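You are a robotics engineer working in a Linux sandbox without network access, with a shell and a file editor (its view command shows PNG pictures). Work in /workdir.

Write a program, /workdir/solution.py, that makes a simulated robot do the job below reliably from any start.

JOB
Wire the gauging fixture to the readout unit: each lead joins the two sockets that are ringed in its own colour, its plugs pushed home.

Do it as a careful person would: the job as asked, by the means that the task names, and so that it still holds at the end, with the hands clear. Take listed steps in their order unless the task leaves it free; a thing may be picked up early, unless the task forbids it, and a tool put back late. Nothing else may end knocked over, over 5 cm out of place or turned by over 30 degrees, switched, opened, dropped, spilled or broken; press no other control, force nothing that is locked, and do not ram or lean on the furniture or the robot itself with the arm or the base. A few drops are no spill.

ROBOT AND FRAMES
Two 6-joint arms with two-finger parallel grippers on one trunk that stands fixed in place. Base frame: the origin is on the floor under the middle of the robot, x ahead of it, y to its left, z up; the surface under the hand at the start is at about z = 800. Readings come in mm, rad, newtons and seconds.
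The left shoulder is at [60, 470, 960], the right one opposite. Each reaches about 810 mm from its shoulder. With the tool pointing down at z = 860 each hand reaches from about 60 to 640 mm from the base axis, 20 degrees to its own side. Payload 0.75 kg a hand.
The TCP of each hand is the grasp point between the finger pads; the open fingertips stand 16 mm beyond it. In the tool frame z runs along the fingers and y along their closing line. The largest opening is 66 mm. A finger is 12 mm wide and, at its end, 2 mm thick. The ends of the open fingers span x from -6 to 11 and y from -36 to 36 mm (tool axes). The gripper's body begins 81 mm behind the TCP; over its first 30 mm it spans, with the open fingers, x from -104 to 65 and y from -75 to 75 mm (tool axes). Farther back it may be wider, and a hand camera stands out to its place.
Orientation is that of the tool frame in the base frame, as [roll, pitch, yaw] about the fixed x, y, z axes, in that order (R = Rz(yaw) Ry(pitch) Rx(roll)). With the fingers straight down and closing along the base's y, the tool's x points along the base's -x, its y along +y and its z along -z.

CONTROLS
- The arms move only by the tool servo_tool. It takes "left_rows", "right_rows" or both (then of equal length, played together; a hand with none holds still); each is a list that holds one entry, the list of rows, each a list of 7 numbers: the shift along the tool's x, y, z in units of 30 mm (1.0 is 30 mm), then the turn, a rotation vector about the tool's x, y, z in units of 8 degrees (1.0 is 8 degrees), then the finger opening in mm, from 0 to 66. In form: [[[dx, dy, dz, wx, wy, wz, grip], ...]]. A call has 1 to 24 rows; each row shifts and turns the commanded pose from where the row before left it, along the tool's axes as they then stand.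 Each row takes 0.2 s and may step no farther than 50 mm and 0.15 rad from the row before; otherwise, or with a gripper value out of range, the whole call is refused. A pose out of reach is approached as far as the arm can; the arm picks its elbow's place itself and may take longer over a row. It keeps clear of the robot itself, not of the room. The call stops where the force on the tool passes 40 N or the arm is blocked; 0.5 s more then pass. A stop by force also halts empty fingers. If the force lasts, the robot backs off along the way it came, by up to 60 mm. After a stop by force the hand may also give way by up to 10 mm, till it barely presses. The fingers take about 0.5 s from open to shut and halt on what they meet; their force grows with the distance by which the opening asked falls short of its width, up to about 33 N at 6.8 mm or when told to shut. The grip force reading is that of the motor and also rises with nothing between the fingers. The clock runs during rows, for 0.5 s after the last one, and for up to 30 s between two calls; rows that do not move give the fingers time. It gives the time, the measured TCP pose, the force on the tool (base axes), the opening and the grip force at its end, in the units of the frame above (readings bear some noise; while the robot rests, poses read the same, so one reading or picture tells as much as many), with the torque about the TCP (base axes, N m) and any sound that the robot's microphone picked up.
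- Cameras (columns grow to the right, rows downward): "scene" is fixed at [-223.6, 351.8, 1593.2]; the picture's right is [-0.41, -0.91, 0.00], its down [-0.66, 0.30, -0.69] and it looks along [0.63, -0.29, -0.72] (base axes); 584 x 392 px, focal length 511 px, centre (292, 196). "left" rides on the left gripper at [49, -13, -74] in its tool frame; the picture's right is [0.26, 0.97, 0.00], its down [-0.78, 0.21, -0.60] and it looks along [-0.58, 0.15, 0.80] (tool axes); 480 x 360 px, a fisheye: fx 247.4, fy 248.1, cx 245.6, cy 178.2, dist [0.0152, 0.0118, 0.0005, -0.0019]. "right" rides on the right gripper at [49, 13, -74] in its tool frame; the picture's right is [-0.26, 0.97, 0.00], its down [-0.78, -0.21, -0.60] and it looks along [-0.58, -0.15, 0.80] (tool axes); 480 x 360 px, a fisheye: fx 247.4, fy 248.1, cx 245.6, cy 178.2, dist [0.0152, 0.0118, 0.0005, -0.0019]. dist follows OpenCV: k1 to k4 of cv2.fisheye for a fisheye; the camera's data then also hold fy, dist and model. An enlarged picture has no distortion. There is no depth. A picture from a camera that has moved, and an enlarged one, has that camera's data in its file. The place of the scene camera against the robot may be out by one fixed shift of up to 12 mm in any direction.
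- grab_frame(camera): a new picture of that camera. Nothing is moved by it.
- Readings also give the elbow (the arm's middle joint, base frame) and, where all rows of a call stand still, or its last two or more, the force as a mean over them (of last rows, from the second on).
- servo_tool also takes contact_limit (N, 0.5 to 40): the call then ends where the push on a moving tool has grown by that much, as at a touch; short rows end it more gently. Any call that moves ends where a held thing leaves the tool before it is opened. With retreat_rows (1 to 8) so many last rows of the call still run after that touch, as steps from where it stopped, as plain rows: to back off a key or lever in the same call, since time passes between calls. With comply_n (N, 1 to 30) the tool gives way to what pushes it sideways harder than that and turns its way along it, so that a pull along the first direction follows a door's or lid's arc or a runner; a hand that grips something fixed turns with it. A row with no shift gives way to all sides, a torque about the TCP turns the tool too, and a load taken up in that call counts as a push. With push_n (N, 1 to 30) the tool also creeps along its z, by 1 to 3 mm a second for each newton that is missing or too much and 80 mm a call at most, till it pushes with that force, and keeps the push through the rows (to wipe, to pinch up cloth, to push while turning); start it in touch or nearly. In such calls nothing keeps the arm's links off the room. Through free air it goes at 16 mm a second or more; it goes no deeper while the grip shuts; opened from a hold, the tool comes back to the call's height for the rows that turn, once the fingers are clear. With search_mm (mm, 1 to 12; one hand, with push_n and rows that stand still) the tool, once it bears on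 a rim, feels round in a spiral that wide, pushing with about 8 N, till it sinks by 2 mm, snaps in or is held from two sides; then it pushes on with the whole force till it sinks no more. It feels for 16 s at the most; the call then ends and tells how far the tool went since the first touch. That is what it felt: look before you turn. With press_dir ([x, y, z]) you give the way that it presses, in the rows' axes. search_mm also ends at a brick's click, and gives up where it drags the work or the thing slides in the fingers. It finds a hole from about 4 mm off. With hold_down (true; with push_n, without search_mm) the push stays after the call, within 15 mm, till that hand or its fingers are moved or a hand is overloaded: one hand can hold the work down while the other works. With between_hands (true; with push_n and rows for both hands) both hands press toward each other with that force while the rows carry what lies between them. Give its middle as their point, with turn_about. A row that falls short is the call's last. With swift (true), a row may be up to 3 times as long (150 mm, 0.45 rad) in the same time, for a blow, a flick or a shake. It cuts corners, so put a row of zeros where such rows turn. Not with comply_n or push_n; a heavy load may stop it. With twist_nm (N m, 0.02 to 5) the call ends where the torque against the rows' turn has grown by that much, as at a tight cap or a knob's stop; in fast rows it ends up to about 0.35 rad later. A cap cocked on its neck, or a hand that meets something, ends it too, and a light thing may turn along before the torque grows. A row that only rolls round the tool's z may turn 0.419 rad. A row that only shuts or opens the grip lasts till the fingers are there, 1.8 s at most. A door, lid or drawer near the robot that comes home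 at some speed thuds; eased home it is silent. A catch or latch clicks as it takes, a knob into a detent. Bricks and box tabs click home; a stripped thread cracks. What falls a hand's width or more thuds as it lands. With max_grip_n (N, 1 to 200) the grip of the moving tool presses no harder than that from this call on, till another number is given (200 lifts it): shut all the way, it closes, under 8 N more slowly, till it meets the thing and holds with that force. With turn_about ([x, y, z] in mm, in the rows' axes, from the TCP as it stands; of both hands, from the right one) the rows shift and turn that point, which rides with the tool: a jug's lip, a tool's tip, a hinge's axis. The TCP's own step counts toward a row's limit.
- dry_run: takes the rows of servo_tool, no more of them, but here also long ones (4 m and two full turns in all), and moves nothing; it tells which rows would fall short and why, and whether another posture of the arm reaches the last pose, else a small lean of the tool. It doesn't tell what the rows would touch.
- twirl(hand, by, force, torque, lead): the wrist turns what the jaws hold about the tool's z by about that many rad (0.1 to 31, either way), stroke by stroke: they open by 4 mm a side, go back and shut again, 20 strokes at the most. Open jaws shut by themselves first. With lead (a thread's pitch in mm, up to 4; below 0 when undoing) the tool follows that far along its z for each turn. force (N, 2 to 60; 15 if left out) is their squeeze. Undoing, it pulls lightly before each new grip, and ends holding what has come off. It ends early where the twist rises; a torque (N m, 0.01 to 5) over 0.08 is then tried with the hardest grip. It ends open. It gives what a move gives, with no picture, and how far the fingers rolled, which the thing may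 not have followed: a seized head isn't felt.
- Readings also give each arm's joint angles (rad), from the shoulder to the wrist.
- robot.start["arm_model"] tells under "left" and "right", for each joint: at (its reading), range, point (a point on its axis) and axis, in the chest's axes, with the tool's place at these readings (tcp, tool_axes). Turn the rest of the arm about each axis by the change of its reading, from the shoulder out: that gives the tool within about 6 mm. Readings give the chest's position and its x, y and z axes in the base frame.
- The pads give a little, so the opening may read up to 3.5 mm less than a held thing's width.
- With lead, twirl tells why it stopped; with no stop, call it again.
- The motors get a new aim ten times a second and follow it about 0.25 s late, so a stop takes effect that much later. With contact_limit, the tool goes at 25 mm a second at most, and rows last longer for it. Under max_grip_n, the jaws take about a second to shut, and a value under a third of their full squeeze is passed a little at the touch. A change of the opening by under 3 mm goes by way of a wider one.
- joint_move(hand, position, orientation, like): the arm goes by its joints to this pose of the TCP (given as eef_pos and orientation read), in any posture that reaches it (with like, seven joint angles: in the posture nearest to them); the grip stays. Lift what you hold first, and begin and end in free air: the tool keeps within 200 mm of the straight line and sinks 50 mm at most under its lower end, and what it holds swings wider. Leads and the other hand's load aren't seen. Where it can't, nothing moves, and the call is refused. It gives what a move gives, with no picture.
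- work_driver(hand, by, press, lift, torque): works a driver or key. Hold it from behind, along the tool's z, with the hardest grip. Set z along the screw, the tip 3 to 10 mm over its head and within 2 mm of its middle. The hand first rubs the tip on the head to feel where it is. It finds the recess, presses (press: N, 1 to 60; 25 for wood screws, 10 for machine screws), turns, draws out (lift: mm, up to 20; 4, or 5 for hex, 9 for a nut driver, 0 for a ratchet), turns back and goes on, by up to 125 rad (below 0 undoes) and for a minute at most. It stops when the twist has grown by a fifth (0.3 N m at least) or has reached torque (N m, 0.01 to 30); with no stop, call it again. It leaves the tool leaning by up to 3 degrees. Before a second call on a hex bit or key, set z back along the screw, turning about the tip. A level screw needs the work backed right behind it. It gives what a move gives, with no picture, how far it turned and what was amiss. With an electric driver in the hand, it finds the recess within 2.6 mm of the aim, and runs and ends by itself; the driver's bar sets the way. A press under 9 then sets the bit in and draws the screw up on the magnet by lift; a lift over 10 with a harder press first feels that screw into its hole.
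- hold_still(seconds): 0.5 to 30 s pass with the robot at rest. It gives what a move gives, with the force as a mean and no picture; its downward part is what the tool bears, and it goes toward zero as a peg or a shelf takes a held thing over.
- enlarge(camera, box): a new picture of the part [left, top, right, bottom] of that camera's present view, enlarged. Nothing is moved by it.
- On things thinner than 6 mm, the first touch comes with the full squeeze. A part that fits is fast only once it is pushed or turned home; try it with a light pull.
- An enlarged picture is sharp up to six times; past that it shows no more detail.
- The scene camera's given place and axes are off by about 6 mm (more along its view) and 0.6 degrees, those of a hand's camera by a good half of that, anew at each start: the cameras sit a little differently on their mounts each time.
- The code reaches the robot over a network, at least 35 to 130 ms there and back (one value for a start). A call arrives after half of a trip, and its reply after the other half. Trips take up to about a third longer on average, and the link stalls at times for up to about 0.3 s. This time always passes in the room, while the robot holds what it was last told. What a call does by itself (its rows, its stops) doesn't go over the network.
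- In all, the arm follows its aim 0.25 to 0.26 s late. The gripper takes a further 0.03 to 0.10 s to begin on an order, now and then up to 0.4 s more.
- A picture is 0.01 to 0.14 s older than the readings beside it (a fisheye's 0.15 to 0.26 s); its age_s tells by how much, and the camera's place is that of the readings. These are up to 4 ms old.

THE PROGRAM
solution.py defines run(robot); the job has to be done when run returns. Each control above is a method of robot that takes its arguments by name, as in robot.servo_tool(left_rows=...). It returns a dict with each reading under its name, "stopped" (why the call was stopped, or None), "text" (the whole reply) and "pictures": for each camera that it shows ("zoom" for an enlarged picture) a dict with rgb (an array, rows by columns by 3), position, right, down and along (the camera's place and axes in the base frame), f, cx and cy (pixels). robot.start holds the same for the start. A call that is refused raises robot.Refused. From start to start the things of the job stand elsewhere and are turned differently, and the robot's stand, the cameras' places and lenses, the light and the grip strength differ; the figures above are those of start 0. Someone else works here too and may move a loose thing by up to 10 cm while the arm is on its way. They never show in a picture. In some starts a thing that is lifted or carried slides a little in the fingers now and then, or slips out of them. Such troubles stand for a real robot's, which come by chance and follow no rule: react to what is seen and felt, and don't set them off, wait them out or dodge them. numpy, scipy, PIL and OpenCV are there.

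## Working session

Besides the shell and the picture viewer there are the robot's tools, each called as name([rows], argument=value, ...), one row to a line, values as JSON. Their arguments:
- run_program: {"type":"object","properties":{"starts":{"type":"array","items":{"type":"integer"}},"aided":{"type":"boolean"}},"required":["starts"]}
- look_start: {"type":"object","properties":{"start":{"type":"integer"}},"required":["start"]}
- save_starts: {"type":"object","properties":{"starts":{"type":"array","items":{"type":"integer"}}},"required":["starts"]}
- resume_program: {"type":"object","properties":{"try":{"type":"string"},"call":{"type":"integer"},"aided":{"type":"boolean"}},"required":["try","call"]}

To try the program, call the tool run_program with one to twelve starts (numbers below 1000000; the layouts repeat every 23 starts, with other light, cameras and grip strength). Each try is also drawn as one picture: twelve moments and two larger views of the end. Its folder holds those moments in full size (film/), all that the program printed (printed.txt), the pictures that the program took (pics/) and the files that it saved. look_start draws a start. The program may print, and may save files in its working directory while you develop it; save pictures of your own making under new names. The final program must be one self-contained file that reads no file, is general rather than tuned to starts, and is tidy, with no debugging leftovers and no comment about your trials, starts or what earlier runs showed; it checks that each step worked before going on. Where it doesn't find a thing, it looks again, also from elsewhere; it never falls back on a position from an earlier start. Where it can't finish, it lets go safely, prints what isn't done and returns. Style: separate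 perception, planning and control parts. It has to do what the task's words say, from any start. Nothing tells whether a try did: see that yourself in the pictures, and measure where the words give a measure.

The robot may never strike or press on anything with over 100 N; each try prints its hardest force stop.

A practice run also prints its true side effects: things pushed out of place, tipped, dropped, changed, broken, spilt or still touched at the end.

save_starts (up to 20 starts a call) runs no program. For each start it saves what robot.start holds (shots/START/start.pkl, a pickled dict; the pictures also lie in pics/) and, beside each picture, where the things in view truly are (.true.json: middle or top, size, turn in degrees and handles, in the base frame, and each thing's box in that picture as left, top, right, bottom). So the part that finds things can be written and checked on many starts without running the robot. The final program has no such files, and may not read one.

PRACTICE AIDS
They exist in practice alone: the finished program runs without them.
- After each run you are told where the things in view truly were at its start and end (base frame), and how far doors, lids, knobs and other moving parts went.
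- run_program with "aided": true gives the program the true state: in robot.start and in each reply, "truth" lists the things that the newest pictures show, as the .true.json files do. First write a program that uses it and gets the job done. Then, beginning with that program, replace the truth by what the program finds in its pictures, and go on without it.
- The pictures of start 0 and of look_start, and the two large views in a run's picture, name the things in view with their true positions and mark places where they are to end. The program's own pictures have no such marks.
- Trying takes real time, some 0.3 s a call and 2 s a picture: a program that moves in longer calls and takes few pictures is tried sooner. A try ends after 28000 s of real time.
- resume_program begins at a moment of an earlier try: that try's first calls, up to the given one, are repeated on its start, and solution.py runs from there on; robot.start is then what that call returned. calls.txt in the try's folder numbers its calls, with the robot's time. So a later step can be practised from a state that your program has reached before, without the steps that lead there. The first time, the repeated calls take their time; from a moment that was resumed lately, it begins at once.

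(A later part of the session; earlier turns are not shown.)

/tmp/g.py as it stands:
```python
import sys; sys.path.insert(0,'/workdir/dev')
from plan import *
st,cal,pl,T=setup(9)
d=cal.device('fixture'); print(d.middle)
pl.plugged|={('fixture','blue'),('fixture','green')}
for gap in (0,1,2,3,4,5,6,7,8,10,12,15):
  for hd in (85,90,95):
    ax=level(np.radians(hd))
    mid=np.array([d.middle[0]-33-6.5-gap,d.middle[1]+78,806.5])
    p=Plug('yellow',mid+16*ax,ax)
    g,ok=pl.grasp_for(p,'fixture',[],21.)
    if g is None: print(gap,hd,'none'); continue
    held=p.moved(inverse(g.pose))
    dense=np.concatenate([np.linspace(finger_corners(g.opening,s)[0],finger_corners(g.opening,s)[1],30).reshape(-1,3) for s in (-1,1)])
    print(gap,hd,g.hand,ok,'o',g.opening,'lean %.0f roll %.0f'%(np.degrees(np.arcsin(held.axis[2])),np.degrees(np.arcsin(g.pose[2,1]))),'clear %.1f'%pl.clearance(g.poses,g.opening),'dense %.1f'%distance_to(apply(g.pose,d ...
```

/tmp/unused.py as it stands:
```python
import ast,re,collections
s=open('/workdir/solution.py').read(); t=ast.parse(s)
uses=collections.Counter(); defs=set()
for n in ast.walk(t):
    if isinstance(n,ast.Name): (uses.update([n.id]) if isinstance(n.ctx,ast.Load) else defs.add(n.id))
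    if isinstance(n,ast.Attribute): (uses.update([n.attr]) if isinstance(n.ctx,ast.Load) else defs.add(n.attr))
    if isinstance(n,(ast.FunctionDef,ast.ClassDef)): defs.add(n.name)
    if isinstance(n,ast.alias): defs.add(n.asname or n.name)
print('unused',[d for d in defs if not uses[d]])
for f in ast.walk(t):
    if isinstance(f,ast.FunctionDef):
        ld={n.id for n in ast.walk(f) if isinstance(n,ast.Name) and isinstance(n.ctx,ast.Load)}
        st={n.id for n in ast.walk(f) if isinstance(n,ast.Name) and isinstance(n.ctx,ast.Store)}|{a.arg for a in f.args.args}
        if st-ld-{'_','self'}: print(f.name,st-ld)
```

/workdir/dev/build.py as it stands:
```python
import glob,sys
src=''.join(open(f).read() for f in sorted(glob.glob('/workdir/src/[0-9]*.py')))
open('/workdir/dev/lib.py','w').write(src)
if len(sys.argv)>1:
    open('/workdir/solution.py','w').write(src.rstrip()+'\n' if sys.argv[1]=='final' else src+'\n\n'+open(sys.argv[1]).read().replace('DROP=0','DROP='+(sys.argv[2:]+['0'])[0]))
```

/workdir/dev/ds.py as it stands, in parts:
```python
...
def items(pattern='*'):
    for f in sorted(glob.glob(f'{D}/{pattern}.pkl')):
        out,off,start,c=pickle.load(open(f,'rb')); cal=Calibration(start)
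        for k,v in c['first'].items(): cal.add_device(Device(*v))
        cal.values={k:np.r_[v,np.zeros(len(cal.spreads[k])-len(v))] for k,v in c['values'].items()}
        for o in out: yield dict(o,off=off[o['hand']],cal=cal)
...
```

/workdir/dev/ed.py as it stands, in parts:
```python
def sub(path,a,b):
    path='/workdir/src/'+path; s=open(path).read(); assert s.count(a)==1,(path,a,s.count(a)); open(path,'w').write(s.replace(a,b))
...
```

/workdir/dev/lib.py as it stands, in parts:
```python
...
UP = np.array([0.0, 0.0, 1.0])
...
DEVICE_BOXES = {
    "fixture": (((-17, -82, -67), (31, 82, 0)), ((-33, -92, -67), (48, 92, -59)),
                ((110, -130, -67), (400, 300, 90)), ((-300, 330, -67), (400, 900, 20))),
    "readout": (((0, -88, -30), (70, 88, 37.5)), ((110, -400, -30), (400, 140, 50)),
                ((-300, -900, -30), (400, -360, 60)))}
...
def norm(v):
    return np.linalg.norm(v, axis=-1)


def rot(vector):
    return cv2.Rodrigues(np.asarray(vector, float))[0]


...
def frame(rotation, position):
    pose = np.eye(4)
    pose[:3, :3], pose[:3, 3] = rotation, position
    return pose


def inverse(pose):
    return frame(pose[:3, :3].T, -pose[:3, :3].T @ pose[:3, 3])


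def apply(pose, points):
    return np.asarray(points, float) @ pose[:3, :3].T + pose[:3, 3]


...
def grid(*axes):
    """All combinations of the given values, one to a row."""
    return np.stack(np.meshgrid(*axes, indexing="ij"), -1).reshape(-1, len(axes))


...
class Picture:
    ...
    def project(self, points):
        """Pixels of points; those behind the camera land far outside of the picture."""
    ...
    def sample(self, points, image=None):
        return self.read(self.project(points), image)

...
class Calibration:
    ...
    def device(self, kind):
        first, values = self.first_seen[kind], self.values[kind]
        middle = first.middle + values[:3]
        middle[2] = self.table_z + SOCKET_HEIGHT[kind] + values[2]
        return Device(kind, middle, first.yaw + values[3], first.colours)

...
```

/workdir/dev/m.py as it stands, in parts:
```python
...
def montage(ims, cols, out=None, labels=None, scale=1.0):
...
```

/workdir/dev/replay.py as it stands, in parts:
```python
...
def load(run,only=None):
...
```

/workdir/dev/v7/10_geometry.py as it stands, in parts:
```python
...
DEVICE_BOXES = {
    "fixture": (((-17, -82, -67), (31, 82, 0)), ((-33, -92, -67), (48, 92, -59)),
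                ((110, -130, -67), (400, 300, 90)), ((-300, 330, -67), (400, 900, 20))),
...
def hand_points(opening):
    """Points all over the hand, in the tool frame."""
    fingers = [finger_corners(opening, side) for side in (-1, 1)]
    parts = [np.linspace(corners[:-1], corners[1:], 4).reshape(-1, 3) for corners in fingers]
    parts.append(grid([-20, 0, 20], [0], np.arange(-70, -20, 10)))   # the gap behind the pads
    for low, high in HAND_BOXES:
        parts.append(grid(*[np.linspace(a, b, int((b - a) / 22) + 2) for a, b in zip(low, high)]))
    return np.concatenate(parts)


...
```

```bash
cd /workdir && cat dev/rec.py dev/replay.py dev/mr.py; ls runs/045_start1021 | head
```

```text
import pickle, cv2, numpy as np, time
class Rec:
    """records every reply (pictures as jpg-free png) for offline work"""
    def __init__(s,robot):
        s._r=robot; s.start=robot.start; s.Refused=robot.Refused; s._f=open('log.pkl','wb'); s._n=0
        s._dump('start',{},robot.start)
    def _dump(s,name,kw,r):
        d=dict(r)
        if d.get('pictures'):
            d['pictures']={c:{**p,'rgb':cv2.imencode('.png',np.ascontiguousarray(p['rgb']))[1]} for c,p in d['pictures'].items()}
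        pickle.dump((s._n,name,kw,d),s._f); s._f.flush(); s._n+=1
    def note(s,tag,data):
        pickle.dump((s._n-1,'note',{'tag':tag},data),s._f); s._f.flush()
    def __getattr__(s,name):
        f=getattr(s._r,name)
        def g(**kw):
            r=f(**kw); s._dump(name,kw,r); return r
        return g
def read(path,decode=True):
    out=[]
    with open(path,'rb') as f:
        while True:
            try: e=pickle.load(f)
            except (EOFError,pickle.UnpicklingError): break
            if decode and e[1]!='note':
                for p in (e[3].get('pictures') or {}).values(): p['rgb']=cv2.imdecode(p['rgb'],1)
            out.append(e)
    return out
import sys; sys.path.insert(0,'/workdir/dev')
from lib import *; from rec import read; from cal1 import pictures; from m import montage; import pickle,glob,time
np.set_printoptions(precision=1,suppress=True,linewidth=200)
def load(run,only=None):
    run=sorted(glob.glob(f'/workdir/runs/{run}*'))[0]
    L=read(run+'/log.pkl',decode=False); cal=Calibration(L[0][3]); c=pickle.load(open(run+'/cal.pkl','rb'))
    for k,v in c['first'].items(): cal.add_device(Device(*v))
    cal.values={k:np.r_[v,np.zeros(len(cal.spreads[k])-len(v))] for k,v in c["values"].items()}
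    keep=[]
    for e in L:
        if e[1] in('grab_frame','enlarge'):
            if only is not None and not only(e[0]): continue
            for p in e[3]['pictures'].values(): p['rgb']=cv2.imdecode(p['rgb'],1)
        keep.append(e)
    for p in L[0][3]['pictures'].values(): p['rgb']=cv2.imdecode(p['rgb'],1)
    return L,cal,{P.n:P for P in pictures(keep,cal)}
def draw(P,plugs=(),mask=True):
    im=P.rgb[:,:,::-1].copy()
    if mask: cv2.drawContours(im,cv2.findContours((P.clear<.5).astype(np.uint8),cv2.RETR_LIST,cv2.CHAIN_APPROX_SIMPLE)[0],-1,(255,0,255),1)
    for p in plugs:
        for q in outline_pixels(P,p,outline_marks(P.eye,p,False)): cv2.circle(im,tuple(np.rint(np.clip(q,-99,999)).astype(int)),1,(0,0,0),-1)
    return im
def show(v): return f"<{v.colour[0]} {v.face} h{np.degrees(np.arctan2(v.axis[1],v.axis[0])):.0f} p{np.degrees(np.arcsin(v.axis[2])):.0f} s{v.score:.2f}>"
if __name__=='__main__':
    ns=list(map(int,sys.argv[2:])); L,cal,Ps=load(sys.argv[1],lambda n:n in ns)
    montage([draw(Ps[n]) for n in ns],min(len(ns),3 if len(ns)<7 else 4),'/workdir/view/a.png',ns,1 if len(ns)<7 else .8)
import sys; sys.path.insert(0,'/workdir/dev')
from replay import *
ims=[];names=[]
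for a in sys.argv[1:]:
    run,ns=a.split(':'); ns=list(map(int,ns.split(','))); L,cal,Ps=load(run,lambda n:n in ns)
    for n in ns: ims.append(draw(Ps[n])); names.append(run.split('start')[1]+':'+str(n))
montage(ims,min(len(ims),3 if len(ims)<7 else 4),'/workdir/view/a.png',names,1 if len(ims)<7 else .8)
cal.pkl
calls.txt
film
film.png
log.pkl
my.txt
pics
printed.txt
solution.py
```

```bash
cd /workdir && cat > /tmp/o.py <<'EOF'
import sys; sys.path.insert(0,'/workdir/dev')
from replay import *
L,cal,Ps=load('045_start1021',lambda n:n in (206,208,217) or n<23)
d=cal.device('fixture'); T=frame(rot(UP*d.yaw),d.middle)
ims=[];names=[]
for n in [208]+[k for k in Ps if k<23][:8]:
    P=Ps[n]; im=P.rgb[:,:,::-1].copy(); s=2; im=cv2.resize(im,None,fx=s,fy=s,interpolation=cv2.INTER_CUBIC)
    for low,high in DEVICE_BOXES['fixture'][:2]:
        C=grid(*zip(low,high))
        for a,b in itertools.combinations(C,2):
            if (a!=b).sum()==1:
                q=(P.project(apply(T,np.linspace(a,b,20)))+.5)*s-.5
                cv2.polylines(im,[np.rint(np.clip(q,-3000,3000)).astype(np.int32)],False,(255,0,255),1)
    if n!=208:
        c=((P.project(d.middle-30*UP)+.5)*s).astype(int); c=np.clip(c,[240,240],np.array(im.shape[1::-1])-240); im=im[c[1]-240:c[1]+240,c[0]-240:c[0]+240]
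    else: im=cv2.resize(im,(480,480),interpolation=cv2.INTER_AREA)
    ims.append(im); names.append(n)
montage(ims[:6],3,'/workdir/view/a.png',names,1)
EOF
python /tmp/o.py
```

```text
(no output)
```

View /workdir/view/a.png

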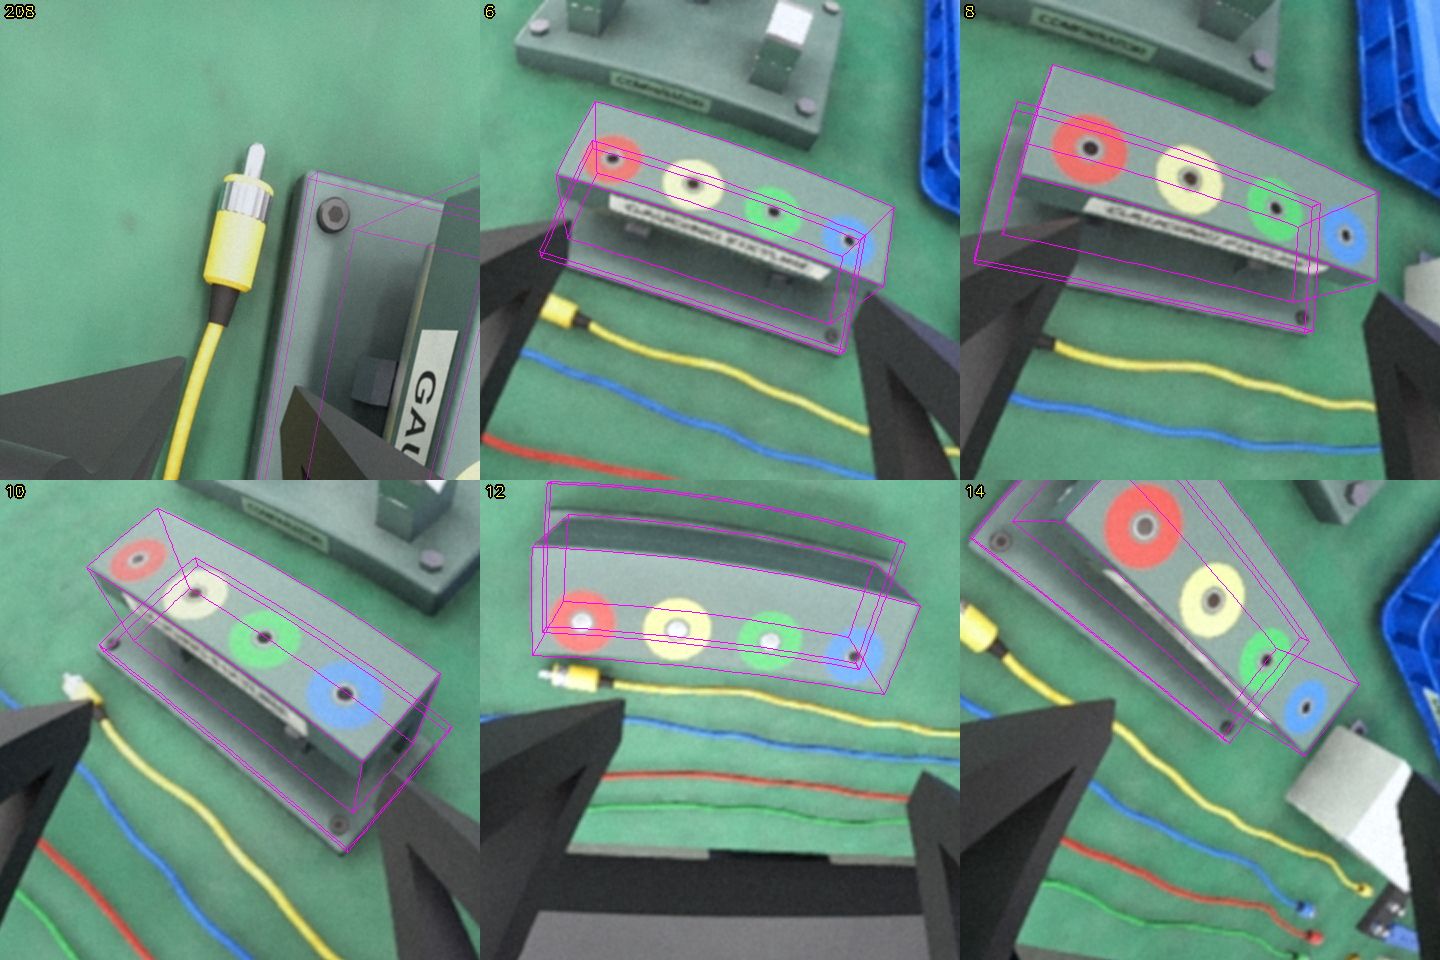

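```bash
cd /workdir && cat > /tmp/o.py <<'EOF'
import sys; sys.path.insert(0,'/workdir/dev')
from replay import *
# rectify the plate's front edge: for each view, mean brightness profile along the edge, as the x where the ray meets z=table
ims=[];names=[]
import glob
for run in ('045_start1021','043_start1012','043_start704'):
    L,cal,Ps=load(run,lambda n:n<23 or (run[:3]=='045' and n in (206,208,217)) or n>225)
    d=cal.device('fixture'); T=frame(rot(UP*d.yaw),d.middle); Ti=inverse(T)
    for n,P in Ps.items():
        e=apply(Ti,P.eye)
        if abs(e[1])>200 or e[0]>10 or norm(e)>260: continue
        xs=np.arange(-50,-15,.125); ys=np.arange(-70,92,1.)
        pts=apply(T,grid(ys*0,xs,[cal.table_z-d.middle[2]]).reshape(len(ys),len(xs),3)[...,[1,0,2]]+ys[:,None,None]*[0,1,0])
        im=P.sample(pts); ok=P.sample(pts,P.clear).min(1)>.99
        if ok.sum()<15: continue
        prof=np.median(im[ok],0); g=np.gradient(prof.sum(1)); 
        slope=(-35-e[0])/(e[2]+67)
        im=np.repeat(prof[None],40,0).clip(0,255).astype(np.uint8)[:,:,::-1].copy(); im=cv2.resize(im,None,fx=3,fy=1)
        for x in range(-50,-15,5): cv2.line(im,(int((x+50)*24),32),(int((x+50)*24),40),(0,0,255) if x==-35 else (255,255,255),1)
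        cv2.putText(im,f'{run[9:]}:{n} slope {slope:.2f}',(2,14),0,.45,(0,0,0),1)
        ims.append((slope,im))
ims.sort(key=lambda a:a[0])
cv2.imwrite('/workdir/view/a.png',np.vstack([i for _,i in ims[:24]]))
EOF
python /tmp/o.py
```

```text
(no output)
```

View /workdir/view/a.png

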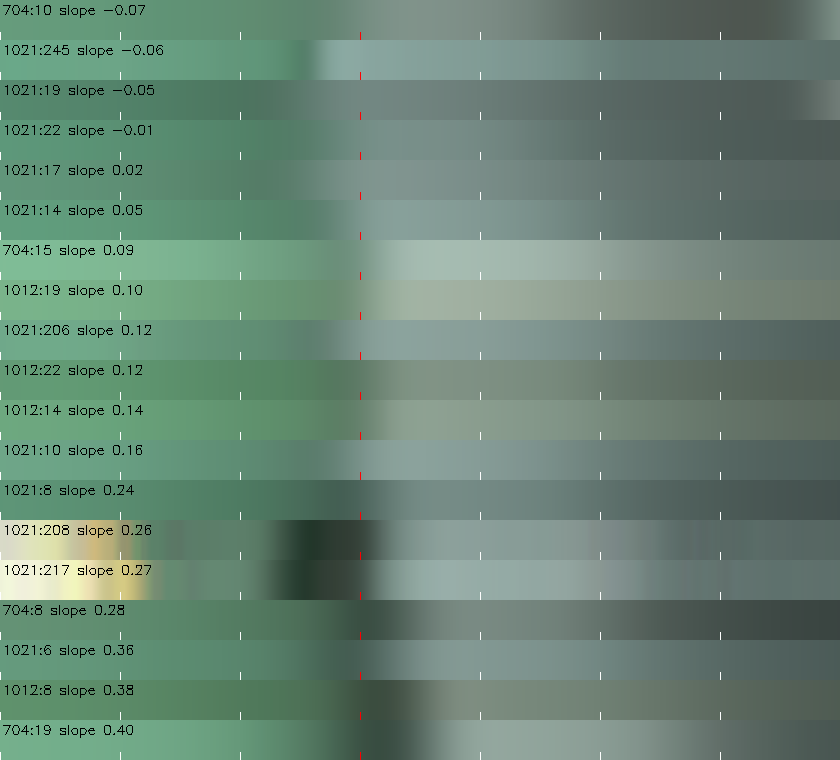

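```bash
cd /workdir && python dev/plan.py > /tmp/before.txt 2>&1 & cd /workdir && sleep 1 && cat > /tmp/e.py <<'EOF'
import sys; sys.path.insert(0,'/workdir/dev')
from ed import *
sub('10_geometry.py','((-33, -92, -67), (48, 92, -59))','((-36, -92, -67), (50, 92, -59))')
sub('10_geometry.py','''    parts.append(grid([-20, 0, 20], [0], np.arange(-70, -20, 10)))''','''    parts += [np.linspace(corners[0], corners[1], 13)[1:4].reshape(-1, 3) for corners in fingers]   # the tips
    parts.append(grid([-20, 0, 20], [0], np.arange(-70, -20, 10)))''')
EOF
wait; python /tmp/e.py && python dev/build.py && sed -i 's/-33-6.5/-36-6.5/' /tmp/g.py && python /tmp/g.py && python dev/plan.py > /tmp/after.txt 2>&1; diff <(sed 's/ [0-9.]*$//' /tmp/before.txt) <(sed 's/ [0-9.]*$//' /tmp/after.txt) | cut -c1-260
```

```text
[429. 154. 867.]
0 85 left True o 21.0 lean 30 roll 24 clear 2.2 dense 2.2
0 90 left True o 21.0 lean 30 roll 24 clear 2.2 dense 2.2
0 95 left True o 21.0 lean 30 roll 24 clear 2.2 dense 2.2
1 85 left True o 21.0 lean 30 roll 24 clear 2.2 dense 2.2
1 90 left True o 21.0 lean 30 roll 24 clear 2.2 dense 2.2
1 95 left True o 21.0 lean 30 roll 24 clear 2.2 dense 2.2
2 85 left True o 21.0 lean 30 roll 24 clear 2.2 dense 2.2
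2 90 left True o 21.0 lean 30 roll 24 clear 2.2 dense 2.2
2 95 left True o 21.0 lean 30 roll 24 clear 2.2 dense 2.2
3 85 left True o 21.0 lean 30 roll 24 clear 2.2 dense 2.2
3 90 left True o 21.0 lean 30 roll 24 clear 2.2 dense 2.2
3 95 left True o 21.0 lean 30 roll 24 clear 2.2 dense 2.2
4 85 left True o 21.0 lean 30 roll 24 clear 2.5 dense 2.5
4 90 left True o 21.0 lean 30 roll 24 clear 2.3 dense 2.3
4 95 left True o 21.0 lean 30 roll 24 clear 2.3 dense 2.3
5 85 left True o 17.0 lean 30 roll 18 clear 1.5 dense 1.3
5 90 left True o 21.0 lean 30 roll 24 clear 2.8 dense 2.8
5 95 left True o 21.0 lean 30 roll 24 clear 2.6 dense 2.6
6 85 left True o 17.0 lean 30 roll 12 clear 1.6 dense 1.4
6 90 left True o 17.0 lean 30 roll 18 clear 2.0 dense 1.8
6 95 left True o 17.0 lean 30 roll 18 clear 1.7 dense 1.4
7 85 left True o 17.0 lean 30 roll 6 clear 1.5 dense 1.2
7 90 left True o 17.0 lean 30 roll 12 clear 1.9 dense 1.7
7 95 left True o 17.0 lean 30 roll 12 clear 1.4 dense 1.1
8 85 left True o 17.0 lean 30 roll 12 clear 3.4 dense 3.3
8 90 left True o 17.0 lean 30 roll 12 clear 2.7 dense 2.6
8 95 left True o 17.0 lean 30 roll 12 clear 2.2 dense 2.0
10 85 left True o 17.0 lean 30 roll 12 clear 5.2 dense 5.2
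10 90 left True o 17.0 lean 30 roll 12 clear 4.4 dense 4.4
10 95 left True o 17.0 lean 22 roll 12 clear 4.2 dense 4.1
12 85 left True o 17.0 lean 22 roll 6 clear 6.2 dense 6.2
12 90 left True o 17.0 lean 22 roll 6 clear 5.3 dense 5.3
12 95 left True o 17.0 lean 22 roll 12 clear 6.0 dense 6.0
15 85 left True o 21.0 lean 22 roll 6 clear 7.3 dense 7.3
15 90 left True o 21.0 lean 22 roll 6 clear 6.4 dense 6.4
15 95 left True o 21.0 lean 14 roll 6 clear 5.9 dense 6.1
```

```bash
cd /workdir && python dev/build.py final && python /tmp/unused.py; awk 'length>120' solution.py | wc -l; md5sum solution.py; mkdir -p dev/v8 && cp src/* solution.py dev/v8/; sed -n '/^def hand_points/,/return np/p' solution.py
```

```text
unused ['_', '__init__']
0
7dee13a9642594069f08b920d90b82af  solution.py
def hand_points(opening):
    """Points all over the hand, in the tool frame."""
    fingers = [finger_corners(opening, side) for side in (-1, 1)]
    parts = [np.linspace(corners[:-1], corners[1:], 4).reshape(-1, 3) for corners in fingers]
    parts += [np.linspace(corners[0], corners[1], 13)[1:4].reshape(-1, 3) for corners in fingers]   # the tips
    parts.append(grid([-20, 0, 20], [0], np.arange(-70, -20, 10)))   # the gap behind the pads
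    for low, high in HAND_BOXES:
        parts.append(grid(*[np.linspace(a, b, int((b - a) / 22) + 2) for a, b in zip(low, high)]))
    return np.concatenate(parts)
```

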